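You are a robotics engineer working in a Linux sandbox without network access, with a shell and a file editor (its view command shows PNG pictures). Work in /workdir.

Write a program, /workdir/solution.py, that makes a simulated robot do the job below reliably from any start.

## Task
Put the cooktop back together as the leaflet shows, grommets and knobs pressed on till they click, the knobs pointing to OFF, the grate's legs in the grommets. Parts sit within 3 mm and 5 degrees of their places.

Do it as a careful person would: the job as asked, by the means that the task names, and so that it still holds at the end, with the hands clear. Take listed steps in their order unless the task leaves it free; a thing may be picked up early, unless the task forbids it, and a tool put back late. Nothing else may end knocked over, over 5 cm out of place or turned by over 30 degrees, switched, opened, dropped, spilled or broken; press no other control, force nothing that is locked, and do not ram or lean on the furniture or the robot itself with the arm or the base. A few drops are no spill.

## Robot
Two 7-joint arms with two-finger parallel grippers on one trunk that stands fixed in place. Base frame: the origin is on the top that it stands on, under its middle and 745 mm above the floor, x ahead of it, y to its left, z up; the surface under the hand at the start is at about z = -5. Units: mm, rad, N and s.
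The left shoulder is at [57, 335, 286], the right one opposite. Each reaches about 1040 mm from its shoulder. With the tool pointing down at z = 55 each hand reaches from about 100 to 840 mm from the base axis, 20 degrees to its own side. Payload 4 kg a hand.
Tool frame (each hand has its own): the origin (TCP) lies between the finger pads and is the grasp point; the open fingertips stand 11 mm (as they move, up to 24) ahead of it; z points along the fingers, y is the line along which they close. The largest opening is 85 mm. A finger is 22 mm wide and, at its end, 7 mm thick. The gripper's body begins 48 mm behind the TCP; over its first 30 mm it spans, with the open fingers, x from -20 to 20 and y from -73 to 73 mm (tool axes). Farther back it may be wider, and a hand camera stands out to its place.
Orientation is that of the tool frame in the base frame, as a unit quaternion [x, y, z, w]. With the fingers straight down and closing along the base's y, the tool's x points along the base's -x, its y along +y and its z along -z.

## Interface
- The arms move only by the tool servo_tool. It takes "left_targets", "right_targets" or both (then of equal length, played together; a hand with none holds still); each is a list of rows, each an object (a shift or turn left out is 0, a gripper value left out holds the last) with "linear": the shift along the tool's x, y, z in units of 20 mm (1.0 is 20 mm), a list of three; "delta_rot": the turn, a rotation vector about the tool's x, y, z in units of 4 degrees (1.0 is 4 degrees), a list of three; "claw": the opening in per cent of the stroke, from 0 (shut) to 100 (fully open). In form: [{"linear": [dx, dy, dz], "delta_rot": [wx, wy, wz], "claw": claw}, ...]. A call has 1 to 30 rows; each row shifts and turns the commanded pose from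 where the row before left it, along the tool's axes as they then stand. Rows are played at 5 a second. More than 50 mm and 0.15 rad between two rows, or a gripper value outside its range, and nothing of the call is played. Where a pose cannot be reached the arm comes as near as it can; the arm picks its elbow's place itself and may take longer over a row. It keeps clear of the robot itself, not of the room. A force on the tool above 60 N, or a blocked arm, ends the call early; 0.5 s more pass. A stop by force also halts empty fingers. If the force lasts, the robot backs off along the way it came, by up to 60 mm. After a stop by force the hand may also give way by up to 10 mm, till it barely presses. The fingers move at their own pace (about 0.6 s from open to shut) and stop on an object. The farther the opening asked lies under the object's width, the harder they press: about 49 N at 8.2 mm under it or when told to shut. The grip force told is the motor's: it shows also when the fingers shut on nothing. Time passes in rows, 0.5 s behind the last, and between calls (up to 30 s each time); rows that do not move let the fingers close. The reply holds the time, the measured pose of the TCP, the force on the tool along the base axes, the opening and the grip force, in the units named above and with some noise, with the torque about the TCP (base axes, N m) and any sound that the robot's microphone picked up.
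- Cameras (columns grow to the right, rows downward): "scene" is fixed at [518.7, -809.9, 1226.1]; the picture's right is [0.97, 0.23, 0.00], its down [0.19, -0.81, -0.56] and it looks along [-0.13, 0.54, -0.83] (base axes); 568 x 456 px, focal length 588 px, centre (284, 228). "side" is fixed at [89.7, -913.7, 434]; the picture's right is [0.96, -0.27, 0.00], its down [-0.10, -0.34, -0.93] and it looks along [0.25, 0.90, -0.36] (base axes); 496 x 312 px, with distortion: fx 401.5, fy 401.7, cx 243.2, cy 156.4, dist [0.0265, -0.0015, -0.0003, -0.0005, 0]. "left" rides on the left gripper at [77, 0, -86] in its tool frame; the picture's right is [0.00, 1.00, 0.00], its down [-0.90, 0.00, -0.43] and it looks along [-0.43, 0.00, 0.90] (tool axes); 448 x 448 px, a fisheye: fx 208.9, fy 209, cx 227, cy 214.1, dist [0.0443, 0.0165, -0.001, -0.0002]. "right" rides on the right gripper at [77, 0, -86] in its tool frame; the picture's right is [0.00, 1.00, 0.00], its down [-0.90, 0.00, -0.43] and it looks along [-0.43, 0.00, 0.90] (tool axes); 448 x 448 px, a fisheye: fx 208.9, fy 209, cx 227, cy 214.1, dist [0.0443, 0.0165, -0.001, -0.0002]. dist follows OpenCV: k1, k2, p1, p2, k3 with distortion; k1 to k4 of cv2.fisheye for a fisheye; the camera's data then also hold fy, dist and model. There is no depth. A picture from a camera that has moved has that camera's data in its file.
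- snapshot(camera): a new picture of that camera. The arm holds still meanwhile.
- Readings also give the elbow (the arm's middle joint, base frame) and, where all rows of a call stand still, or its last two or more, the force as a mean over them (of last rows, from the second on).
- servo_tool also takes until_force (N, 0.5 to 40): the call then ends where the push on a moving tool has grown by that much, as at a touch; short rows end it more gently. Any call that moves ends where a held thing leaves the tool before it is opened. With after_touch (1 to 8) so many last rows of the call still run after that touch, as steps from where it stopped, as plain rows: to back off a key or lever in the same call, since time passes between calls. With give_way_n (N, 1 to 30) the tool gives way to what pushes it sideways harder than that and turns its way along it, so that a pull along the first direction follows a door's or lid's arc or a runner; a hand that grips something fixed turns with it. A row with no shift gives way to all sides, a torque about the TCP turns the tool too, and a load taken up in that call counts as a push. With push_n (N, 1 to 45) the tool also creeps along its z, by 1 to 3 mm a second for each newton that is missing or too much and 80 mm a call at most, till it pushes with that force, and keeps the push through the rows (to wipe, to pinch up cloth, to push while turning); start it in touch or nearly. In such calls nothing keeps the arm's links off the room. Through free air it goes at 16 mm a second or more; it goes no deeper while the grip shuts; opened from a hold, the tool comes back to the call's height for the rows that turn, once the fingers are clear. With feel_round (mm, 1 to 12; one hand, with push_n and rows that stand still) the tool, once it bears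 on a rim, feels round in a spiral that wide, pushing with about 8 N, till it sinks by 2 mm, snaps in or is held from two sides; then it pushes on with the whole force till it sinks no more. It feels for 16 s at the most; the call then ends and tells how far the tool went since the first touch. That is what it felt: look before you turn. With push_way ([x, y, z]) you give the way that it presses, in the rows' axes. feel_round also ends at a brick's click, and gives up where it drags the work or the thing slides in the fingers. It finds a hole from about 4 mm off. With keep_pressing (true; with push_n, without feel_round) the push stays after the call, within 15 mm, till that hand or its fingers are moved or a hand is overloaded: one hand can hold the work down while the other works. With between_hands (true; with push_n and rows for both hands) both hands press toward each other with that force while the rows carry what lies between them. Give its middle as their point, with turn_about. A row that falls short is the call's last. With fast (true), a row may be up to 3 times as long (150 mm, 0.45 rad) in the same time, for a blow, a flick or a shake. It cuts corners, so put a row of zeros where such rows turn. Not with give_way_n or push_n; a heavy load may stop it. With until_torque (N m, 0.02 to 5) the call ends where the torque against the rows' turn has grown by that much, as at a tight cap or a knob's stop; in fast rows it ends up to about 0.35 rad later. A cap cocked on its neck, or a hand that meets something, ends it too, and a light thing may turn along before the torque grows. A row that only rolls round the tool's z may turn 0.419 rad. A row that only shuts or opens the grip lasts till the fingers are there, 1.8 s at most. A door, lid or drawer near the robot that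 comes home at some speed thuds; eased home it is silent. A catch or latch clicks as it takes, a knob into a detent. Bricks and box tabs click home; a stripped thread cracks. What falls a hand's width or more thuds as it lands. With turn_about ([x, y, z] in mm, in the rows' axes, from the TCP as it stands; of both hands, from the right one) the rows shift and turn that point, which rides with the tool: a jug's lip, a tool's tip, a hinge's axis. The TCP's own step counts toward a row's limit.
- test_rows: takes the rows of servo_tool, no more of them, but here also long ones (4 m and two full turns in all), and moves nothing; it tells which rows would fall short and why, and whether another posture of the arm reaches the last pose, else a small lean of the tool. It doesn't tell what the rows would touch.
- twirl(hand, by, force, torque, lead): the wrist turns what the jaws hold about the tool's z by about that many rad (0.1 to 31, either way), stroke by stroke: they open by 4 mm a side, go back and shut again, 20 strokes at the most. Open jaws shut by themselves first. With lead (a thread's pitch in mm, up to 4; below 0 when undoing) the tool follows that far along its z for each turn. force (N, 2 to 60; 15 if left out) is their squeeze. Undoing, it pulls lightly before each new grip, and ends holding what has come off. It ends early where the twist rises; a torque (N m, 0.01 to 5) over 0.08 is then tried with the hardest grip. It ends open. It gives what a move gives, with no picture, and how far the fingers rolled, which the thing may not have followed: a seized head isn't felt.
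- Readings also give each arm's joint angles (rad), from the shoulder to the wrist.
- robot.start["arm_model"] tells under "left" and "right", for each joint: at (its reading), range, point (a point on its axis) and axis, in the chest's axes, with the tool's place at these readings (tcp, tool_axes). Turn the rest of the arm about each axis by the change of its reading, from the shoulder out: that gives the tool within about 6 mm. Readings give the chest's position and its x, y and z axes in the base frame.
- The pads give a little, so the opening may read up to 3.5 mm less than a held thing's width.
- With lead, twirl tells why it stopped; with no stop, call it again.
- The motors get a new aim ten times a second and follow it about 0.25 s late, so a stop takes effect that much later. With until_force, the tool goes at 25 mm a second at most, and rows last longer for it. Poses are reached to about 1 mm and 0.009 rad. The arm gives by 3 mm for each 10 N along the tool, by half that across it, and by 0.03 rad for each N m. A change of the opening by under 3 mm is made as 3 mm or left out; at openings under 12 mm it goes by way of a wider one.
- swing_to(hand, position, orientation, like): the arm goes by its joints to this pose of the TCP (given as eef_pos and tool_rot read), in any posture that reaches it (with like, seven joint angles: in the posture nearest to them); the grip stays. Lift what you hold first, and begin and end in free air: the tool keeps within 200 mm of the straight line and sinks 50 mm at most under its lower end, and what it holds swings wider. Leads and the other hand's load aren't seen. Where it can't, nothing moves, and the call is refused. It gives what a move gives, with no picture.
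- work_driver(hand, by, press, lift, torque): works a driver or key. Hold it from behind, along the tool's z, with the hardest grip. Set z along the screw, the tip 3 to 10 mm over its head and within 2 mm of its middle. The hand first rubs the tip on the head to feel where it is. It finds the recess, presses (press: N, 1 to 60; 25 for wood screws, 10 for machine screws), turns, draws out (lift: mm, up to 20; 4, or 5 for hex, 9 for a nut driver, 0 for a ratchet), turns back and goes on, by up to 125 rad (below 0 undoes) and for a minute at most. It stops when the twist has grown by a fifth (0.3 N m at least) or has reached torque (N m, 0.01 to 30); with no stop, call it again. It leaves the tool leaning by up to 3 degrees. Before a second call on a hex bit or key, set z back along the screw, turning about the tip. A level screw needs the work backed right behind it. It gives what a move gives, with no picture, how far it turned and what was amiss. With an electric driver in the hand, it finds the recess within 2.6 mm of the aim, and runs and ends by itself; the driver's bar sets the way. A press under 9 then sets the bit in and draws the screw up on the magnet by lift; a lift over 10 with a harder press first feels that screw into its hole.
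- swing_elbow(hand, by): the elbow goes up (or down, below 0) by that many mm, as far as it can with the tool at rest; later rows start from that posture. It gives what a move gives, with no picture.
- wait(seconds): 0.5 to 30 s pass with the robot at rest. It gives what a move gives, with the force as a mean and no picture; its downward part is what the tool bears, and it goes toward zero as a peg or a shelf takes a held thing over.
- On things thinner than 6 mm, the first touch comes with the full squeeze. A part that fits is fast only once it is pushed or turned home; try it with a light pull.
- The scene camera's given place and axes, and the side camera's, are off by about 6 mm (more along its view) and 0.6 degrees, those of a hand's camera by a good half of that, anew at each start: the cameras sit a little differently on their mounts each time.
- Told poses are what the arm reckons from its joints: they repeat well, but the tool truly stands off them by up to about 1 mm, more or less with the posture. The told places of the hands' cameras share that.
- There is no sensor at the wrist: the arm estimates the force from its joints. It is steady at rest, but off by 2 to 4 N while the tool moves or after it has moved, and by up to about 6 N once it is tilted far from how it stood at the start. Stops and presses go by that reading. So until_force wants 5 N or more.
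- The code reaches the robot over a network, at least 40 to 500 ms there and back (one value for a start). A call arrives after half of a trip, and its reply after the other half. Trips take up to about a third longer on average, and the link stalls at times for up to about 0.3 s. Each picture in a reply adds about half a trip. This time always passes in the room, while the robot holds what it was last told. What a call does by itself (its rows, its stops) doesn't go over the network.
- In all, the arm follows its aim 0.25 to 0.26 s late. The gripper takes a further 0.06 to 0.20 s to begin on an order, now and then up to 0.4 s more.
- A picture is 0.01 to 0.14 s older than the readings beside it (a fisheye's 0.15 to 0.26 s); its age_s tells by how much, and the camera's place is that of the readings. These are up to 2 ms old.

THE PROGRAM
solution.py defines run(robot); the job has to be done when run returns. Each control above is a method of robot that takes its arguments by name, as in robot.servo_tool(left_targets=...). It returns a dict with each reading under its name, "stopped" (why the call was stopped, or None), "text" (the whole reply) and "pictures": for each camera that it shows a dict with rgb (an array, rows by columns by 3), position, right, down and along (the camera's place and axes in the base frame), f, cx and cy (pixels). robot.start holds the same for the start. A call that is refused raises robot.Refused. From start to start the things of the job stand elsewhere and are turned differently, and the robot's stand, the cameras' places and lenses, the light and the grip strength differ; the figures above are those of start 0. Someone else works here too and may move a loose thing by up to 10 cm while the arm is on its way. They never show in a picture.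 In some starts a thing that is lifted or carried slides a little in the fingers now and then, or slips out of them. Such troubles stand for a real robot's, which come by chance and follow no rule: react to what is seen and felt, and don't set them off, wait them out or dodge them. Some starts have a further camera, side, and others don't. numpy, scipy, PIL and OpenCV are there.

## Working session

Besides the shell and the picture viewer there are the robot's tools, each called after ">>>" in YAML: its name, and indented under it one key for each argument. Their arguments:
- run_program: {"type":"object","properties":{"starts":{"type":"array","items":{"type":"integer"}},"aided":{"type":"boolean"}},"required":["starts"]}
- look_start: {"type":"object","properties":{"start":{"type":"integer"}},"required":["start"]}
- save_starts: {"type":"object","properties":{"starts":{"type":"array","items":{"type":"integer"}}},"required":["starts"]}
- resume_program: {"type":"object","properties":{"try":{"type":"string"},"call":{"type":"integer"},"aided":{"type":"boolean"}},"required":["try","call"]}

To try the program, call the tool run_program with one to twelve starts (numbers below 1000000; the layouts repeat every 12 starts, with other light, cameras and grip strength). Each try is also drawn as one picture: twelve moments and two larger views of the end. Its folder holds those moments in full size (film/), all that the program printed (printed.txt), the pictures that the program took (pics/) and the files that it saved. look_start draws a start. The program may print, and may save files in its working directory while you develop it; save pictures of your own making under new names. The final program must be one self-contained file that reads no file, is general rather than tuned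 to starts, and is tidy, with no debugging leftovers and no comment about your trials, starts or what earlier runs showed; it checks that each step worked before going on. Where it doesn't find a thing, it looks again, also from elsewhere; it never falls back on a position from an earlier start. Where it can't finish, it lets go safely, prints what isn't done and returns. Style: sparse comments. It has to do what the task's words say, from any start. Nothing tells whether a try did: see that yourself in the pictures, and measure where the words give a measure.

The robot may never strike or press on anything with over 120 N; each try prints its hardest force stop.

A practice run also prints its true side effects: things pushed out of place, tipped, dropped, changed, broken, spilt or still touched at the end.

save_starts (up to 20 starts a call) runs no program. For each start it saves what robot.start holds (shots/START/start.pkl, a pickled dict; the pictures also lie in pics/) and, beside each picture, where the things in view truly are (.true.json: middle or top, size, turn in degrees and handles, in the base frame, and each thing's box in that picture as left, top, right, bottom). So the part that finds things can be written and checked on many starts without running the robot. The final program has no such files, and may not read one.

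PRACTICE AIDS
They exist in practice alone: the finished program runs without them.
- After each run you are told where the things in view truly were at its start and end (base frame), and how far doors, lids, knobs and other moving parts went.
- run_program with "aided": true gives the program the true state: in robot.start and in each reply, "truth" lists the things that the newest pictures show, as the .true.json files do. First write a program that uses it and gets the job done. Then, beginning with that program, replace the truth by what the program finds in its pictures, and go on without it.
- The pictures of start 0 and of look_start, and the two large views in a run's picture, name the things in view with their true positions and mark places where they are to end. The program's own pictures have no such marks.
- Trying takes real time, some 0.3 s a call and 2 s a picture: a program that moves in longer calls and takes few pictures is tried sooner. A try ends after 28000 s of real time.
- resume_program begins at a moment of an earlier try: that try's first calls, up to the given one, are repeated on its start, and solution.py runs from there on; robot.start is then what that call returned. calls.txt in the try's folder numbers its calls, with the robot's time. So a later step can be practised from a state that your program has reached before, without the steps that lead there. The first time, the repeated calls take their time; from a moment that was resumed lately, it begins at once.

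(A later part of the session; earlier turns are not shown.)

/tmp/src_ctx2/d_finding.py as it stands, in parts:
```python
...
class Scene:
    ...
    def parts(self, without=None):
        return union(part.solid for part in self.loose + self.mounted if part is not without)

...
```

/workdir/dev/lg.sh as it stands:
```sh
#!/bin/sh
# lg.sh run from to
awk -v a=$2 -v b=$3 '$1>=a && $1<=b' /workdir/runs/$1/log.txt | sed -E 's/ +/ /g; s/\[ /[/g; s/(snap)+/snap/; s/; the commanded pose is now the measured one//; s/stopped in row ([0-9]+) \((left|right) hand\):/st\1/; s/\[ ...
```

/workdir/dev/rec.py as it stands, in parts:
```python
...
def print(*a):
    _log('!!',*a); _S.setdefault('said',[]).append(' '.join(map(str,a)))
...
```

>>> run_program:
  starts: [102,103,104,105,106,107,108,109,110,111,112,113]

```text
start 102: the program ran to its end; ended at 961 s after 516 calls; force stops 0; side effects: none; picture: runs/036_start102/film.png
truly, at the start (base frame, mm): cooktop middle [250.0, 18.0, 20.0], turned -3.0 degrees; drip ring middle [300.0, -356.0, 1.0], turned -84.0 degrees; large burner crown middle [134.0, -210.0, 4.0], turned 76.0 degrees; large burner cap middle [297.0, -197.0, -2.0], turned -108.0 degrees; drip ring middle [458.0, -373.0, 1.0], turned 47.0 degrees; small burner crown middle [488.0, -185.0, 4.0], turned 42.0 degrees; small burner cap middle [607.0, -212.0, -2.0], turned -111.0 degrees; pan grate middle [446.0, 546.0, 13.0], turned -5.0 degrees; gas knob middle [213.0, 355.0, 4.0], turned 149.0 degrees; gas knob middle [290.0, 240.0, 4.0], turned -127.0 degrees; grate grommet middle [237.0, 217.0, 0.0], turned -35.0 degrees; grate grommet middle [445.0, 207.0, 0.0], turned -63.0 degrees; grate grommet middle [634.0, 370.0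, 0.0], turned -105.0 degrees; grate grommet middle [376.0, 250.0, 0.0], turned -147.0 degrees; leaflet middle [621.0, 72.0, 123.0], turned -91.0 degrees; grommet block middle [453.0, 314.0, -3.0], turned -91.0 degrees
truly, at the end (base frame, mm): cooktop middle [249.0, 18.0, 20.0], turned -3.0 degrees; drip ring middle [165.0, 47.0, 37.0], turned -58.0 degrees; large burner crown middle [166.0, 47.0, 48.0], turned 88.0 degrees; large burner cap middle [166.0, 47.0, 62.0], turned -111.0 degrees; drip ring middle [336.0, 39.0, 37.0], turned 102.0 degrees; small burner crown middle [336.0, 38.0, 48.0], turned 39.0 degrees; small burner cap middle [336.0, 39.0, 62.0], turned -69.0 degrees; pan grate middle [251.0, 43.0, 60.0], turned -3.0 degrees; gas knob middle [330.0, -74.0, 50.0], turned -3.0 degrees; gas knob middle [160.0, -65.0, 50.0], turned -3.0 degrees; grate grommet middle [409.0, 107.0, 38.0], turned -57.0 degrees; grate grommet middle [100.0, 124.0, 38.0], turned -101.0 degrees; grate grommet middle [402.0, -37.0, 38.0], turned -123.0 degrees; grate grommet middle [92.0, -21.0, 38.0], turned 45.0 degrees
The cooktop is assembled.

start 103: the program ran to its end; ended at 882 s after 552 calls; force stops 0; side effects: none; picture: runs/036_start103/film.png
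truly, at the start (base frame, mm): cooktop middle [343.0, 169.0, 27.0], turned -96.0 degrees; drip ring middle [207.0, -182.0, 8.0], turned 36.0 degrees; large burner crown middle [300.0, -64.0, 11.0], turned 92.0 degrees; large burner cap middle [39.0, 130.0, 5.0], turned -119.0 degrees; drip ring middle [364.0, -239.0, 8.0], turned -17.0 degrees; small burner crown middle [395.0, -80.0, 11.0], turned 149.0 degrees; small burner cap middle [514.0, -148.0, 5.0], turned 153.0 degrees; pan grate middle [575.0, 552.0, 20.0], turned 177.0 degrees; gas knob middle [163.0, 113.0, 11.0], turned 96.0 degrees; gas knob middle [194.0, 358.0, 11.0], turned 24.0 degrees; grate grommet middle [259.0, 521.0, 7.0], turned 17.0 degrees; grate grommet middle [251.0, 601.0, 7.0], turned -135.0 degrees; grate grommet middle [508.0, 433.0, 7.0], turned 83.0 degrees; grate grommet middle [494.0, 215.0, 7.0], turned 22.0 degrees; leaflet middle [625.0, 124.0, 130.0], turned -100.0 degrees; grommet block middle [473.0, 394.0, 4.0], turned -96.0 degrees
truly, at the end (base frame, mm): cooktop middle [343.0, 169.0, 27.0], turned -96.0 degrees; drip ring middle [377.0, 250.0, 44.0], turned 104.0 degrees; large burner crown middle [377.0, 251.0, 55.0], turned 115.0 degrees; large burner cap middle [378.0, 251.0, 69.0], turned -66.0 degrees; drip ring middle [358.0, 81.0, 44.0], turned 6.0 degrees; small burner crown middle [359.0, 82.0, 55.0], turned 158.0 degrees; small burner cap middle [359.0, 82.0, 69.0], turned -138.0 degrees; pan grate middle [368.0, 166.0, 67.0], turned 84.0 degrees; gas knob middle [265.0, 263.0, 57.0], turned -96.0 degrees; gas knob middle [246.0, 94.0, 57.0], turned -97.0 degrees; grate grommet middle [423.0, 4.0, 45.0], turned -68.0 degrees; grate grommet middle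 [313.0, 328.0, 45.0], turned 173.0 degrees; grate grommet middle [457.0, 312.0, 45.0], turned 75.0 degrees; grate grommet middle [279.0, 20.0, 45.0], turned 17.0 degrees
Setback with the grommet: it did not lie as expected.
Setback with the knob: it slipped out of the fingers.
The cooktop is assembled.

start 104: the program ran to its end; ended at 827 s after 494 calls; force stops 0; side effects: none; picture: runs/036_start104/film.png
truly, at the start (base frame, mm): cooktop middle [337.0, -38.0, 22.0], turned -79.0 degrees; drip ring middle [220.0, -395.0, 3.0], turned 28.0 degrees; large burner crown middle [358.0, -383.0, 6.0], turned 6.0 degrees; large burner cap middle [157.0, -158.0, 0.0], turned 133.0 degrees; drip ring middle [516.0, -442.0, 3.0], turned 10.0 degrees; small burner crown middle [422.0, -296.0, 6.0], turned 14.0 degrees; small burner cap middle [507.0, -278.0, 0.0], turned -36.0 degrees; pan grate middle [397.0, 437.0, 16.0], turned -174.0 degrees; gas knob middle [126.0, -66.0, 7.0], turned 170.0 degrees; gas knob middle [185.0, 206.0, 7.0], turned -116.0 degrees; grate grommet middle [262.0, 233.0, 2.0], turned -85.0 degrees; grate grommet middle [148.0, 289.0, 2.0], turned -97.0 degrees; grate grommet middle [457.0, 255.0, 8.0], turned -100.0 degrees; grate grommet middle [427.0, 194.0, 2.0], turned 96.0 degrees; grommet block middle [435.0, 259.0, 0.0], turned -100.0 degrees; leaflet middle [588.0, 7.0, 126.0], turned -84.0 degrees
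truly, at the end (base frame, mm): cooktop middle [336.0, -38.0, 22.0], turned -79.0 degrees; drip ring middle [379.0, -116.0, 39.0], turned 144.0 degrees; large burner crown middle [344.0, 50.0, 50.0], turned 63.0 degrees; large burner cap middle [344.0, 50.0, 64.0], turned -170.0 degrees; drip ring middle [344.0, 49.0, 39.0], turned 93.0 degrees; small burner crown middle [378.0, -116.0, 50.0], turned 41.0 degrees; small burner cap middle [378.0, -116.0, 64.0], turned -39.0 degrees; pan grate middle [361.0, -33.0, 63.0], turned 101.0 degrees; gas knob middle [267.0, -139.0, 53.0], turned -79.0 degrees; gas knob middle [233.0, 28.0, 53.0], turned -79.0 degrees; grate grommet middle [259.0, 105.0, 40.0], turned -116.0 degrees; grate grommet middle [320.0, -199.0, 40.0], turned -72.0 degrees; grate grommet middle [463.0, -171.0, 40.0], turned -138.0 degrees; grate grommet middle [402.0, 133.0, 40.0], turned 81.0 degrees
Setback with the small crown: a small crown was no longer in its place.
The cooktop is assembled.

start 105: the program ran to its end; ended at 914 s after 540 calls; force stops 0; side effects: none; picture: runs/036_start105/film.png
truly, at the start (base frame, mm): cooktop middle [255.0, 124.0, 26.0], turned -179.0 degrees; drip ring middle [223.0, -313.0, 7.0], turned 159.0 degrees; large burner crown middle [132.0, -175.0, 10.0], turned -12.0 degrees; large burner cap middle [392.0, -87.0, 4.0], turned 38.0 degrees; drip ring middle [509.0, -225.0, 7.0], turned -40.0 degrees; small burner crown middle [276.0, -80.0, 10.0], turned -180.0 degrees; small burner cap middle [330.0, -176.0, 4.0], turned -112.0 degrees; pan grate middle [237.0, 560.0, 19.0], turned 170.0 degrees; gas knob middle [349.0, 281.0, 10.0], turned 162.0 degrees; gas knob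 middle [228.0, 294.0, 10.0], turned -39.0 degrees; grate grommet middle [438.0, 327.0, 6.0], turned 172.0 degrees; grate grommet middle [471.0, 210.0, 6.0], turned -95.0 degrees; grate grommet middle [486.0, 288.0, 6.0], turned -86.0 degrees; grate grommet middle [407.0, 289.0, 6.0], turned 73.0 degrees; grommet block middle [450.0, 364.0, 3.0], turned -91.0 degrees; leaflet middle [621.0, 125.0, 129.0], turned -91.0 degrees
truly, at the end (base frame, mm): cooktop middle [255.0, 124.0, 26.0], turned -179.0 degrees; drip ring middle [169.0, 98.0, 43.0], turned -126.0 degrees; large burner crown middle [340.0, 100.0, 54.0], turned 4.0 degrees; large burner cap middle [340.0, 100.0, 68.0], turned 54.0 degrees; drip ring middle [340.0, 100.0, 43.0], turned 6.0 degrees; small burner crown middle [170.0, 99.0, 54.0], turned 166.0 degrees; small burner cap middle [170.0, 99.0, 68.0], turned -105.0 degrees; pan grate middle [255.0, 99.0, 66.0], turned 1.0 degrees; gas knob middle [339.0, 213.0, 56.0], turned -179.0 degrees; gas knob middle [169.0, 211.0, 56.0], turned -179.0 degrees; grate grommet middle [101.0, 25.0, 44.0], turned 80.0 degrees; grate grommet middle [409.0, 174.0, 44.0], turned -53.0 degrees; grate grommet middle [99.0, 170.0, 44.0], turned 91.0 degrees; grate grommet middle [411.0, 29.0, 44.0], turned 68.0 degrees
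Setback with the grommet: a grommet was no longer in its place.
Setback with the small cap: it slipped out of the fingers.
Setback with the knob: it slipped out of the fingers.
The cooktop is assembled.

start 106: the program ran to its end; ended at 807 s after 495 calls; force stops 0; side effects: none; picture: runs/036_start106/film.png
truly, at the start (base frame, mm): cooktop middle [325.0, 117.0, 23.0], turned -87.0 degrees; drip ring middle [218.0, -311.0, 4.0], turned -140.0 degrees; large burner crown middle [110.0, -56.0, 7.0], turned 10.0 degrees; large burner cap middle [401.0, -105.0, 1.0], turned -85.0 degrees; drip ring middle [493.0, -331.0, 4.0], turned 53.0 degrees; small burner crown middle [562.0, -152.0, 7.0], turned 52.0 degrees; small burner cap middle [367.0, -224.0, 1.0], turned -152.0 degrees; pan grate middle [317.0, 591.0, 16.0], turned 82.0 degrees; gas knob middle [602.0, 395.0, 7.0], turned -58.0 degrees; gas knob middle [144.0, 115.0, 7.0], turned 18.0 degrees; grate grommet middle [269.0, 386.0, 3.0], turned 53.0 degrees; grate grommet middle [476.0, 199.0, 3.0], turned 143.0 degrees; grate grommet middle [274.0, 335.0, 3.0], turned -68.0 degrees; grate grommet middle [527.0, 419.0, 3.0], turned 142.0 degrees; grommet block middle [420.0, 360.0, 0.0], turned -87.0 degrees; leaflet middle [610.0, 123.0, 126.0], turned -86.0 degrees
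truly, at the end (base frame, mm): cooktop middle [325.0, 117.0, 23.0], turned -87.0 degrees; drip ring middle [354.0, 33.0, 40.0], turned -78.0 degrees; large burner crown middle [346.0, 203.0, 51.0], turned 30.0 degrees; large burner cap middle [346.0, 204.0, 65.0], turned -23.0 degrees; drip ring middle [347.0, 204.0, 40.0], turned 111.0 degrees; small burner crown middle [354.0, 34.0, 51.0], turned 129.0 degrees; small burner cap middle [354.0, 34.0, 65.0], turned -119.0 degrees; pan grate middle [350.0, 118.0, 63.0], turned 93.0 degrees; gas knob middle [241.0, 29.0, 53.0], turned -87.0 degrees; gas knob middle [234.0, 198.0, 53.0], turned -87.0 degrees; grate grommet middle [271.0, 270.0, 41.0], turned 28.0 degrees; grate grommet middle [429.0, -33.0, 41.0], turned 160.0 degrees; grate grommet middle [285.0, -40.0, 41.0], turned -141.0 degrees; grate grommet middle [416.0, 276.0, 41.0], turned 119.0 degrees
The cooktop is assembled.

start 107: the program ran to its end; ended at 149 s after 109 calls; force stops 0; side effects: none; picture: runs/036_start107/film.png
truly, at the start (base frame, mm): cooktop middle [872.0, -295.0, -141.0], turned -177.0 degrees; drip ring middle [457.0, -168.0, -160.0], turned -178.0 degrees; large burner crown middle [589.0, -56.0, -157.0], turned -82.0 degrees; large burner cap middle [724.0, -119.0, -163.0], turned 110.0 degrees; drip ring middle [530.0, -336.0, -160.0], turned 140.0 degrees; small burner crown middle [585.0, -479.0, -157.0], turned 99.0 degrees; small burner cap middle [557.0, -543.0, -163.0], turned -1.0 degrees; pan grate middle [1322.0, -388.0, -148.0], turned -160.0 degrees; gas knob middle [899.0, -68.0, -157.0], turned -100.0 degrees; gas knob middle [838.0, -74.0, -157.0], turned -141.0 degrees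; grate grommet middle [998.0, -4.0, -161.0], turned 152.0 degrees; grate grommet middle [1087.0, -184.0, -161.0], turned 90.0 degrees; grate grommet middle [1161.0, -166.0, -161.0], turned -112.0 degrees; grate grommet middle [1149.0, -557.0, -161.0], turned 29.0 degrees; leaflet middle [857.0, -540.0, -37.0], turned -176.0 degrees
truly, at the end (base frame, mm): cooktop middle [872.0, -295.0, -141.0], turned -177.0 degrees; drip ring middle [457.0, -168.0, -160.0], turned -178.0 degrees; large burner crown middle [589.0, -56.0, -157.0], turned -82.0 degrees; large burner cap middle [724.0, -119.0, -163.0], turned 110.0 degrees; drip ring middle [530.0, -336.0, -160.0], turned 140.0 degrees; small burner crown middle [585.0, -479.0, -157.0], turned 99.0 degrees; small burner cap middle [557.0, -543.0, -163.0], turned -1.0 degrees; pan grate middle [1322.0, -388.0, -148.0], turned -160.0 degrees; gas knob middle [899.0, -68.0, -157.0], turned -100.0 degrees; gas knob middle [838.0, -74.0, -157.0], turned -141.0 degrees; grate grommet middle [998.0, -4.0, -161.0], turned 152.0 degrees; grate grommet middle [1087.0, -184.0, -161.0], turned 90.0 degrees; grate grommet middle [1161.0, -166.0, -161.0], turned -112.0 degrees; grate grommet middle [1149.0, -557.0, -161.0], turned 29.0 degrees
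Stopped: the cooktop and its leaflet were not found within reach. Not mounted: grommet, grommet, grommet, grommet, drip ring, drip ring, large crown, small crown, large cap, small cap, grate, knob, knob.

start 108: the program ran to its end; ended at 1008 s after 527 calls; force stops 0; side effects: none; picture: runs/036_start108/film.png
truly, at the start (base frame, mm): cooktop middle [307.0, 27.0, 23.0], turned -86.0 degrees; drip ring middle [237.0, -352.0, 4.0], turned 156.0 degrees; large burner crown middle [67.0, -76.0, 7.0], turned -172.0 degrees; large burner cap middle [381.0, -230.0, 1.0], turned -146.0 degrees; drip ring middle [406.0, -376.0, 4.0], turned -52.0 degrees; small burner crown middle [122.0, -221.0, 7.0], turned -73.0 degrees; small burner cap middle [624.0, -294.0, 1.0], turned 116.0 degrees; pan grate middle [379.0, 490.0, 16.0], turned -78.0 degrees; gas knob middle [223.0, 297.0, 7.0], turned 19.0 degrees; gas knob middle [133.0, 247.0, 7.0], turned 17.0 degrees; grate grommet middle [139.0, 135.0, 3.0], turned 159.0 degrees; grate grommet middle [136.0, 347.0, 3.0], turned 87.0 degrees; grate grommet middle [443.0, 232.0, 3.0], turned -64.0 degrees; grate grommet middle [541.0, 250.0, 3.0], turned 63.0 degrees; leaflet middle [609.0, -22.0, 126.0], turned -87.0 degrees; grommet block middle [397.0, 271.0, 0.0], turned -86.0 degrees
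truly, at the end (base frame, mm): cooktop middle [307.0, 27.0, 23.0], turned -87.0 degrees; drip ring middle [327.0, 113.0, 40.0], turned -140.0 degrees; large burner crown middle [326.0, 113.0, 51.0], turned -63.0 degrees; large burner cap middle [327.0, 113.0, 65.0], turned -128.0 degrees; drip ring middle [337.0, -56.0, 40.0], turned -3.0 degrees; small burner crown middle [337.0, -56.0, 51.0], turned -73.0 degrees; small burner cap middle [337.0, -56.0, 65.0], turned -166.0 degrees; pan grate middle [332.0, 29.0, 63.0], turned -87.0 degrees; gas knob middle [224.0, -63.0, 53.0], turned -87.0 degrees; gas knob middle [214.0, 107.0, 53.0], turned -87.0 degrees; grate grommet middle [250.0, 179.0, 41.0], turned -164.0 degrees; grate grommet middle [268.0, -130.0, 41.0], turned -99.0 degrees; grate grommet middle [413.0, -122.0, 41.0], turned -95.0 degrees; grate grommet middle [395.0, 188.0, 41.0], turned 51.0 degrees
Setback with the grommet: the right arm refused a swing: it found no way there; nothing moved.
Setback with the grommet: the right arm refused a swing: it found no way there; nothing moved.
Setback with the grommet: the right arm refused a swing: it found no way there; nothing moved.
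The cooktop is assembled.

start 109: the program ran to its end; ended at 895 s after 509 calls; force stops 0; side effects: none; picture: runs/036_start109/film.png
truly, at the start (base frame, mm): cooktop middle [344.0, 13.0, 24.0], turned -86.0 degrees; drip ring middle [260.0, -372.0, 5.0], turned 165.0 degrees; large burner crown middle [170.0, -81.0, 8.0], turned -66.0 degrees; large burner cap middle [302.0, -224.0, 2.0], turned 3.0 degrees; drip ring middle [429.0, -269.0, 5.0], turned -113.0 degrees; small burner crown middle [528.0, -451.0, 8.0], turned -167.0 degrees; small burner cap middle [575.0, -300.0, 2.0], turned -123.0 degrees; pan grate middle [391.0, 499.0, 17.0], turned -89.0 degrees; gas knob middle [133.0, 83.0, 8.0], turned 151.0 degrees; gas knob middle [486.0, 124.0, 8.0], turned 93.0 degrees; grate grommet middle [153.0, 321.0, 4.0], turned 6.0 degrees; grate grommet middle [190.0, 98.0, 4.0], turned -41.0 degrees; grate grommet middle [457.0, 228.0, 4.0], turned 25.0 degrees; grate grommet middle [553.0, 331.0, 4.0], turned 113.0 degrees; grommet block middle [434.0, 257.0, 1.0], turned -86.0 degrees; leaflet middle [622.0, 31.0, 127.0], turned -86.0 degrees
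truly, at the end (base frame, mm): cooktop middle [344.0, 13.0, 24.0], turned -86.0 degrees; drip ring middle [373.0, -70.0, 41.0], turned 148.0 degrees; large burner crown middle [364.0, 100.0, 52.0], turned -78.0 degrees; large burner cap middle [365.0, 100.0, 66.0], turned 67.0 degrees; drip ring middle [364.0, 101.0, 41.0], turned -79.0 degrees; small burner crown middle [374.0, -70.0, 52.0], turned -119.0 degrees; small burner cap middle [375.0, -69.0, 66.0], turned -90.0 degrees; pan grate middle [369.0, 16.0, 64.0], turned -86.0 degrees; gas knob middle [251.0, 93.0, 54.0], turned -86.0 degrees; gas knob middle [261.0, -77.0, 54.0], turned -87.0 degrees; grate grommet middle [306.0, -144.0, 42.0], turned 11.0 degrees; grate grommet middle [432.0, 174.0, 42.0], turned 21.0 degrees; grate grommet middle [287.0, 165.0, 42.0], turned -3.0 degrees; grate grommet middle [451.0, -135.0, 42.0], turned 70.0 degrees
Setback with the grommet: it did not lie as expected.
The cooktop is assembled.

start 110: the program ran to its end; ended at 812 s after 480 calls; force stops 0; side effects: none; picture: runs/036_start110/film.png
truly, at the start (base frame, mm): cooktop middle [284.0, 86.0, 27.0], turned -178.0 degrees; drip ring middle [300.0, -299.0, 8.0], turned 106.0 degrees; large burner crown middle [136.0, -162.0, 11.0], turned -76.0 degrees; large burner cap middle [221.0, -117.0, 5.0], turned -101.0 degrees; drip ring middle [472.0, -330.0, 8.0], turned 143.0 degrees; small burner crown middle [455.0, -102.0, 11.0], turned -113.0 degrees; small burner cap middle [496.0, -186.0, 5.0], turned -44.0 degrees; pan grate middle [245.0, 528.0, 21.0], turned -17.0 degrees; gas knob middle [214.0, 339.0, 12.0], turned 106.0 degrees; gas knob middle [264.0, 250.0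, 12.0], turned -14.0 degrees; grate grommet middle [141.0, 249.0, 7.0], turned -81.0 degrees; grate grommet middle [389.0, 295.0, 7.0], turned 8.0 degrees; grate grommet middle [505.0, 456.0, 7.0], turned 88.0 degrees; grate grommet middle [507.0, 411.0, 7.0], turned 69.0 degrees; grommet block middle [420.0, 355.0, 5.0], turned -89.0 degrees; leaflet middle [610.0, 117.0, 131.0], turned -89.0 degrees
truly, at the end (base frame, mm): cooktop middle [284.0, 86.0, 27.0], turned -178.0 degrees; drip ring middle [200.0, 58.0, 44.0], turned 167.0 degrees; large burner crown middle [370.0, 64.0, 55.0], turned -134.0 degrees; large burner cap middle [370.0, 64.0, 69.0], turned -100.0 degrees; drip ring middle [370.0, 63.0, 44.0], turned -171.0 degrees; small burner crown middle [200.0, 59.0, 55.0], turned -66.0 degrees; small burner cap middle [200.0, 59.0, 69.0], turned 19.0 degrees; pan grate middle [286.0, 61.0, 68.0], turned -178.0 degrees; gas knob middle [197.0, 172.0, 58.0], turned -178.0 degrees; gas knob middle [367.0, 177.0, 58.0], turned -178.0 degrees; grate grommet middle [128.0, 129.0, 45.0], turned -18.0 degrees; grate grommet middle [442.0, -6.0, 45.0], turned -35.0 degrees; grate grommet middle [438.0, 139.0, 45.0], turned 42.0 degrees; grate grommet middle [133.0, -16.0, 45.0], turned -50.0 degrees
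Setback with the small cap: a small cap was no longer in its place.
The cooktop is assembled.

start 111: the program ran to its end; ended at 795 s after 495 calls; force stops 0; side effects: none; picture: runs/036_start111/film.png
truly, at the start (base frame, mm): cooktop middle [346.0, 219.0, 23.0], turned -96.0 degrees; drip ring middle [163.0, -184.0, 4.0], turned 121.0 degrees; large burner crown middle [152.0, 76.0, 7.0], turned -16.0 degrees; large burner cap middle [456.0, -79.0, 1.0], turned -36.0 degrees; drip ring middle [501.0, -226.0, 4.0], turned 138.0 degrees; small burner crown middle [618.0, -38.0, 7.0], turned 31.0 degrees; small burner cap middle [354.0, -39.0, 1.0], turned -10.0 degrees; pan grate middle [253.0, 633.0, 16.0], turned 167.0 degrees; gas knob middle [172.0, 197.0, 7.0], turned -5.0 degrees; gas knob middle [486.0, 544.0, 7.0], turned -168.0 degrees; grate grommet middle [163.0, 441.0, 3.0], turned 34.0 degrees; grate grommet middle [145.0, 398.0, 3.0], turned 24.0 degrees; grate grommet middle [603.0, 552.0, 3.0], turned 87.0 degrees; grate grommet middle [545.0, 533.0, 3.0], turned -175.0 degrees; grommet block middle [429.0, 465.0, 0.0], turned -89.0 degrees; leaflet middle [614.0, 223.0, 126.0], turned -91.0 degrees
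truly, at the end (base frame, mm): cooktop middle [346.0, 219.0, 23.0], turned -96.0 degrees; drip ring middle [380.0, 301.0, 40.0], turned -168.0 degrees; large burner crown middle [381.0, 301.0, 51.0], turned 37.0 degrees; large burner cap middle [380.0, 300.0, 65.0], turned 4.0 degrees; drip ring middle [361.0, 132.0, 40.0], turned -168.0 degrees; small burner crown middle [362.0, 132.0, 51.0], turned 55.0 degrees; small burner cap middle [362.0, 132.0, 65.0], turned -1.0 degrees; pan grate middle [370.0, 216.0, 63.0], turned 84.0 degrees; gas knob middle [249.0, 144.0, 53.0], turned -96.0 degrees; gas knob middle [268.0, 313.0, 53.0], turned -96.0 degrees; grate grommet middle [316.0, 378.0, 41.0], turned 61.0 degrees; grate grommet middle [282.0, 70.0, 41.0], turned 26.0 degrees; grate grommet middle [426.0, 54.0, 41.0], turned 31.0 degrees; grate grommet middle [460.0, 362.0, 41.0], turned 162.0 degrees
Setback with the drip ring: a drip ring was no longer in its place.
The cooktop is assembled.

start 112: the program ran to its end; ended at 717 s after 478 calls; force stops 0; side effects: none; picture: runs/036_start112/film.png
truly, at the start (base frame, mm): cooktop middle [344.0, 133.0, 24.0], turned -100.0 degrees; drip ring middle [137.0, -165.0, 5.0], turned -92.0 degrees; large burner crown middle [257.0, -231.0, 8.0], turned 122.0 degrees; large burner cap middle [114.0, 45.0, 2.0], turned 35.0 degrees; drip ring middle [477.0, -300.0, 5.0], turned 42.0 degrees; small burner crown middle [572.0, -161.0, 8.0], turned 165.0 degrees; small burner cap middle [280.0, -105.0, 2.0], turned 54.0 degrees; pan grate middle [537.0, 625.0, 18.0], turned -148.0 degrees; gas knob middle [134.0, 183.0, 9.0], turned -37.0 degrees; gas knob middle [266.0, 428.0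, 9.0], turned 127.0 degrees; grate grommet middle [499.0, 355.0, 4.0], turned 58.0 degrees; grate grommet middle [312.0, 541.0, 4.0], turned -41.0 degrees; grate grommet middle [607.0, 417.0, 4.0], turned -142.0 degrees; grate grommet middle [395.0, 352.0, 4.0], turned 97.0 degrees; grommet block middle [470.0, 400.0, 2.0], turned -95.0 degrees; leaflet middle [640.0, 139.0, 128.0], turned -95.0 degrees
truly, at the end (base frame, mm): cooktop middle [344.0, 133.0, 24.0], turned -100.0 degrees; drip ring middle [384.0, 212.0, 41.0], turned -28.0 degrees; large burner crown middle [384.0, 212.0, 52.0], turned 172.0 degrees; large burner cap middle [385.0, 212.0, 66.0], turned 40.0 degrees; drip ring middle [353.0, 44.0, 41.0], turned -16.0 degrees; small burner crown middle [353.0, 45.0, 52.0], turned 125.0 degrees; small burner cap middle [354.0, 45.0, 66.0], turned 74.0 degrees; pan grate middle [369.0, 129.0, 65.0], turned 80.0 degrees; gas knob middle [272.0, 233.0, 55.0], turned -100.0 degrees; gas knob middle [242.0, 65.0, 55.0], turned -100.0 degrees; grate grommet middle [412.0, -37.0, 43.0], turned 4.0 degrees; grate grommet middle [269.0, -11.0, 43.0], turned -142.0 degrees; grate grommet middle [325.0, 294.0, 43.0], turned -168.0 degrees; grate grommet middle [468.0, 268.0, 43.0], turned 71.0 degrees
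The cooktop is assembled.

start 113: the program ran to its end; ended at 950 s after 608 calls; force stops 0; side effects: none; picture: runs/036_start113/film.png
truly, at the start (base frame, mm): cooktop middle [311.0, 10.0, 26.0], turned -94.0 degrees; drip ring middle [203.0, -406.0, 7.0], turned -105.0 degrees; large burner crown middle [106.0, -122.0, 10.0], turned 72.0 degrees; large burner cap middle [184.0, -280.0, 4.0], turned 114.0 degrees; drip ring middle [397.0, -292.0, 7.0], turned 95.0 degrees; small burner crown middle [390.0, -414.0, 10.0], turned 92.0 degrees; small burner cap middle [528.0, -304.0, 4.0], turned -1.0 degrees; pan grate middle [385.0, 476.0, 19.0], turned -35.0 degrees; gas knob middle [86.0, 25.0, 10.0], turned 35.0 degrees; gas knob middle [166.0, 210.0, 10.0], turned -95.0 degrees; grate grommet middle [474.0, 226.0, 6.0], turned 180.0 degrees; grate grommet middle [99.0, 174.0, 6.0], turned 22.0 degrees; grate grommet middle [285.0, 281.0, 6.0], turned 21.0 degrees; grate grommet middle [470.0, 93.0, 6.0], turned -95.0 degrees; leaflet middle [598.0, -44.0, 130.0], turned -92.0 degrees; grommet block middle [335.0, 258.0, 3.0], turned -70.0 degrees
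truly, at the end (base frame, mm): cooktop middle [311.0, 10.0, 26.0], turned -94.0 degrees; drip ring middle [329.0, -76.0, 43.0], turned -78.0 degrees; large burner crown middle [341.0, 93.0, 54.0], turned -51.0 degrees; large burner cap middle [341.0, 93.0, 68.0], turned 152.0 degrees; drip ring middle [342.0, 92.0, 43.0], turned 152.0 degrees; small burner crown middle [330.0, -76.0, 54.0], turned 161.0 degrees; small burner cap middle [330.0, -77.0, 68.0], turned 10.0 degrees; pan grate middle [335.0, 8.0, 67.0], turned -94.0 degrees; gas knob middle [217.0, -69.0, 56.0], turned -94.0 degrees; gas knob middle [228.0, 100.0, 56.0], turned -94.0 degrees; grate grommet middle [418.0, 158.0, 44.0], turned 155.0 degrees; grate grommet middle [273.0, 168.0, 44.0], turned 77.0 degrees; grate grommet middle [253.0, -142.0, 44.0], turned -69.0 degrees; grate grommet middle [398.0, -151.0, 44.0], turned -67.0 degrees
Setback with the drip ring: a drip ring was no longer in its place.
Setback with the small crown: it slipped out of the fingers.
Setback with the large cap: it slipped out of the fingers.
The cooktop is assembled.
```

View /workdir/runs/036_start107/film.png

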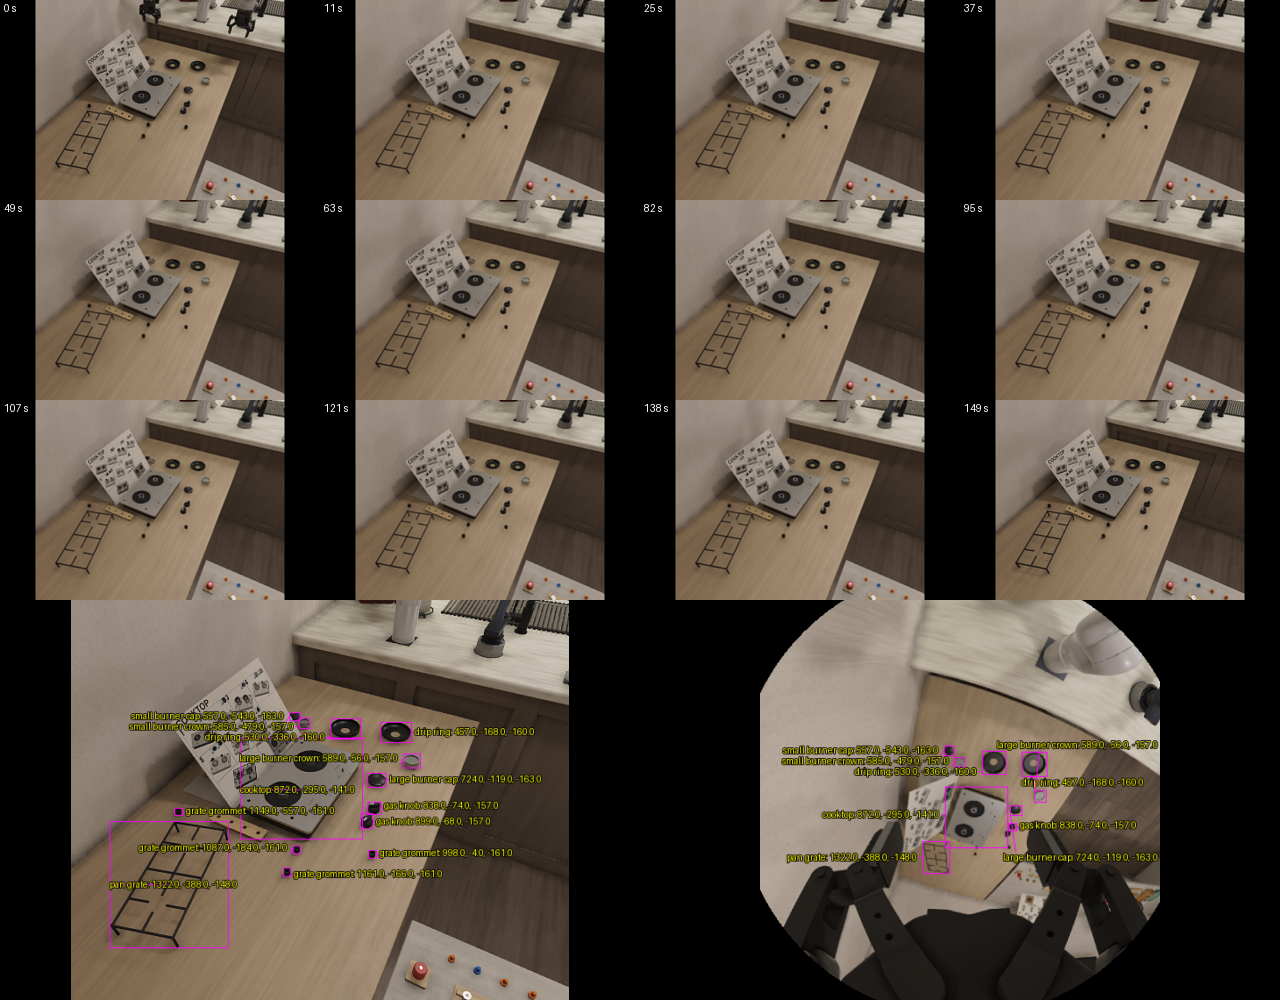

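View /workdir/runs/036_start113/film.png

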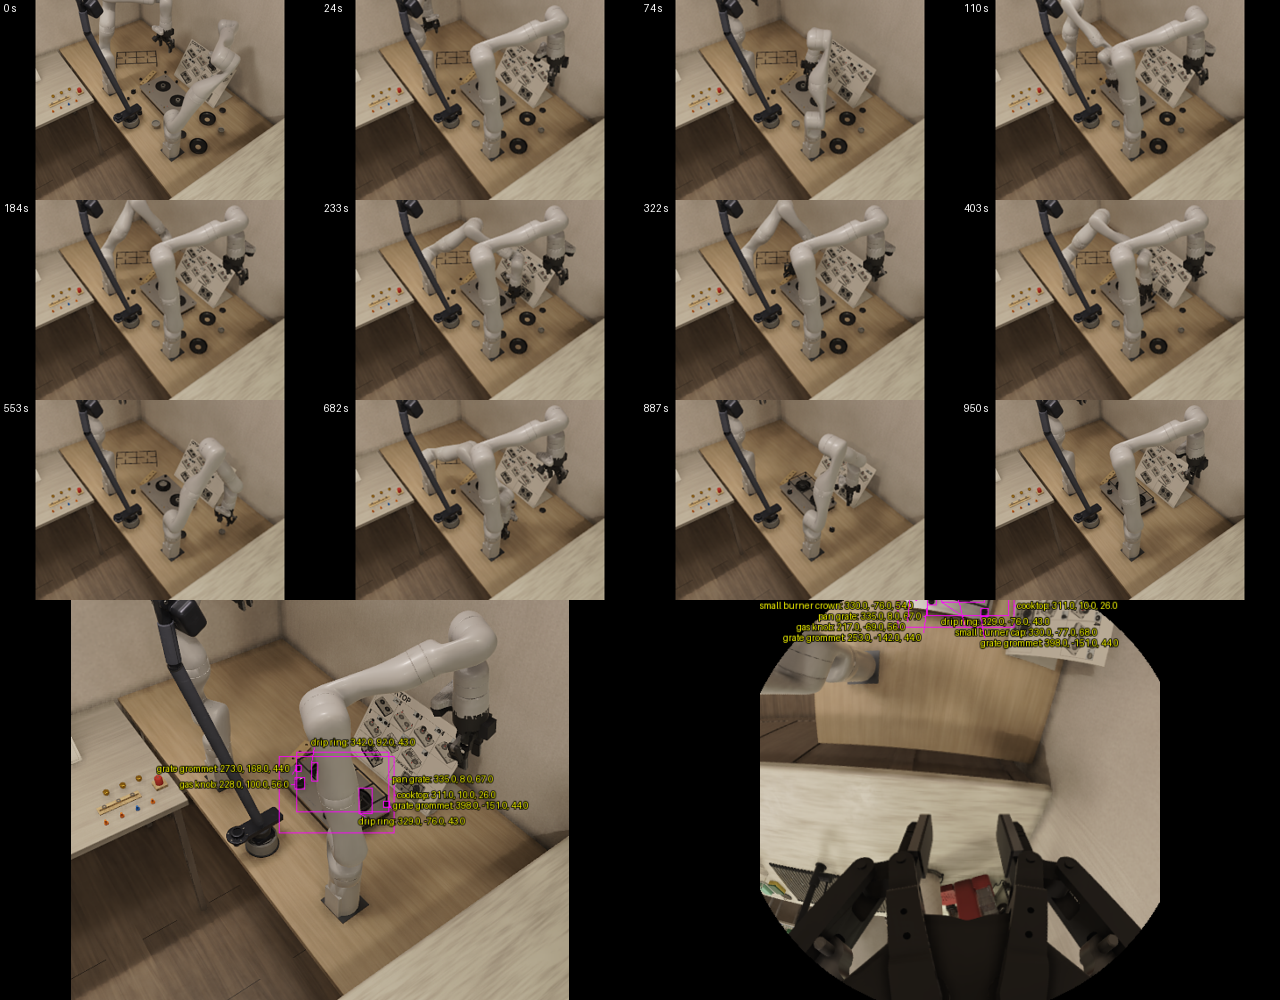

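```bash
cd /workdir && ls runs/036_start113 runs/036_start113/film && ls runs/036_start113/pics | tail -6 && cat dev/ev.sh && grep -rl "truly, at the end" runs/036_start113 | head
```

```text
runs/036_start113:
calls.txt
film
film.png
pics
printed.txt
solution.py

runs/036_start113/film:
00_0s.png
01_24s.png
02_74s.png
03_110s.png
04_184s.png
05_233s.png
06_322s.png
07_403s.png
08_553s.png
09_682s.png
10_887s.png
11_950s.png
639_left.json
639_left.png
644_left.json
644_left.png
656_left.json
656_left.png
#!/bin/sh
# events of runs
for r in "$@"; do echo "## $r"; dev/lg.sh $r 71 99999 ${W:-150} | grep -E '!!|>>|down|candidate.*TAKEN' | grep -v "is assembled" | sed -E 's/Setback with the //; s/stopped \((left|right) hand\)://'; done
```

```bash
cd /workdir && cat > dev/measure.py <<'EOF'
"""Measures end states typed in from the run replies: cooktop x y z yaw; then parts."""
import sys, numpy as np
NOM = {'ring': [(-85, 25, 17), (85, 25, 17)], 'Lcrown': [(-85, 25, 28)], 'Lcap': [(-85, 25, 42)],
       'Scrown': [(85, 25, 28)], 'Scap': [(85, 25, 42)], 'grate': [(0, 25, 40.5)],
       'knob': [(-85, -88, 30.5), (85, -88, 30.5)],
       'grommet': [(sx * 155, 25 + sy * 72.5, 18.3) for sx in (-1, 1) for sy in (-1, 1)]}
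ORDER = ['ring', 'Lcrown', 'Lcap', 'ring', 'Scrown', 'Scap', 'grate', 'knob', 'knob'] + ['grommet'] * 4
for line in sys.stdin:
    if not line.strip():
        continue
    name, rest = line.split(':')
    items = [np.array(s.split(), float) for s in rest.split(';')]
    c = items[0]; a = np.radians(c[3]); R = np.array([[np.cos(a), np.sin(a), 0], [-np.sin(a), np.cos(a), 0], [0, 0, 1]])
    worst = (0, ''); turn = 0
    for k, p in zip(ORDER, items[1:]):
        q = R @ (p[:3] - c[:3]); d = min(np.linalg.norm(q - n) for n in NOM[k])
        worst = max(worst, (d, k))
        if len(p) > 3:
            per = 180 if k == 'grate' else 360
            turn = max(turn, abs((p[3] - c[3] + per / 2) % per - per / 2))
    print(name, len(items) - 1, 'parts; worst %.1f mm (%s), worst turn %.0f deg' % (*worst, turn))
EOF
python dev/measure.py <<'EOF'
102: 249 18 20 -3; 165 47 37; 166 47 48; 166 47 62; 336 39 37; 336 38 48; 336 39 62; 251 43 60 -3; 330 -74 50 -3; 160 -65 50 -3; 409 107 38; 100 124 38; 402 -37 38; 92 -21 38
103: 343 169 27 -96; 377 250 44; 377 251 55; 378 251 69; 358 81 44; 359 82 55; 359 82 69; 368 166 67 84; 265 263 57 -96; 246 94 57 -97; 423 4 45; 313 328 45; 457 312 45; 279 20 45
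104: 336 -38 22 -79; 379 -116 39; 344 50 50; 344 50 64; 344 49 39; 378 -116 50; 378 -116 64; 361 -33 63 101; 267 -139 53 -79; 233 28 53 -79; 259 105 40; 320 -199 40; 463 -171 40; 402 133 40
105: 255 124 26 -179; 169 98 43; 340 100 54; 340 100 68; 340 100 43; 170 99 54; 170 99 68; 255 99 66 1; 339 213 56 -179; 169 211 56 -179; 101 25 44; 409 174 44; 99 170 44; 411 29 44
106: 325 117 23 -87; 354 33 40; 346 203 51; 346 204 65; 347 204 40; 354 34 51; 354 34 65; 350 118 63 93; 241 29 53 -87; 234 198 53 -87; 271 270 41; 429 -33 41; 285 -40 41; 416 276 41
108: 307 27 23 -87; 327 113 40; 326 113 51; 327 113 65; 337 -56 40; 337 -56 51; 337 -56 65; 332 29 63 -87; 224 -63 53 -87; 214 107 53 -87; 250 179 41; 268 -130 41; 413 -122 41; 395 188 41
109: 344 13 24 -86; 373 -70 41; 364 100 52; 365 100 66; 364 101 41; 374 -70 52; 375 -69 66; 369 16 64 -86; 251 93 54 -86; 261 -77 54 -87; 306 -144 42; 432 174 42; 287 165 42; 451 -135 42
110: 284 86 27 -178; 200 58 44; 370 64 55; 370 64 69; 370 63 44; 200 59 55; 200 59 69; 286 61 68 -178; 197 172 58 -178; 367 177 58 -178; 128 129 45; 442 -6 45; 438 139 45; 133 -16 45
111: 346 219 23 -96; 380 301 40; 381 301 51; 380 300 65; 361 132 40; 362 132 51; 362 132 65; 370 216 63 84; 249 144 53 -96; 268 313 53 -96; 316 378 41; 282 70 41; 426 54 41; 460 362 41
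112: 344 133 24 -100; 384 212 41; 384 212 52; 385 212 66; 353 44 41; 353 45 52; 354 45 66; 369 129 65 80; 272 233 55 -100; 242 65 55 -100; 412 -37 43; 269 -11 43; 325 294 43; 468 268 43
113: 311 10 26 -94; 329 -76 43; 341 93 54; 341 93 68; 342 92 43; 330 -76 54; 330 -77 68; 335 8 67 -94; 217 -69 56 -94; 228 100 56 -94; 418 158 44; 273 168 44; 253 -142 44; 398 -151 44
EOF
python - <<'EOF'
import glob, os
from PIL import Image
ims=[]
for r in (103,105,108,110,112,113):
    fs=sorted(glob.glob(f'/workdir/runs/036_start{r}/pics/*.png'), key=lambda f:int(os.path.basename(f).split('_')[0]))
    ims.append(Image.open(fs[-1]).convert('RGB').resize((448,448)))
m=Image.new('RGB',(448*3,448*2))
for i,im in enumerate(ims): m.paste(im,(448*(i%3),448*(i//3)))
m.save('/tmp/last.png')
EOF
```

```text
102 13 parts; worst 1.0 mm (Scrown), worst turn 0 deg
103 13 parts; worst 1.3 mm (grommet), worst turn 1 deg
104 13 parts; worst 2.3 mm (ring), worst turn 0 deg
105 13 parts; worst 1.5 mm (Scrown), worst turn 0 deg
106 13 parts; worst 2.0 mm (grommet), worst turn 0 deg
108 13 parts; worst 1.7 mm (grommet), worst turn 0 deg
109 13 parts; worst 2.0 mm (Lcap), worst turn 1 deg
110 13 parts; worst 1.5 mm (knob), worst turn 0 deg
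111 13 parts; worst 1.3 mm (grommet), worst turn 0 deg
112 13 parts; worst 1.7 mm (Lcap), worst turn 0 deg
113 13 parts; worst 1.6 mm (knob), worst turn 0 deg
```

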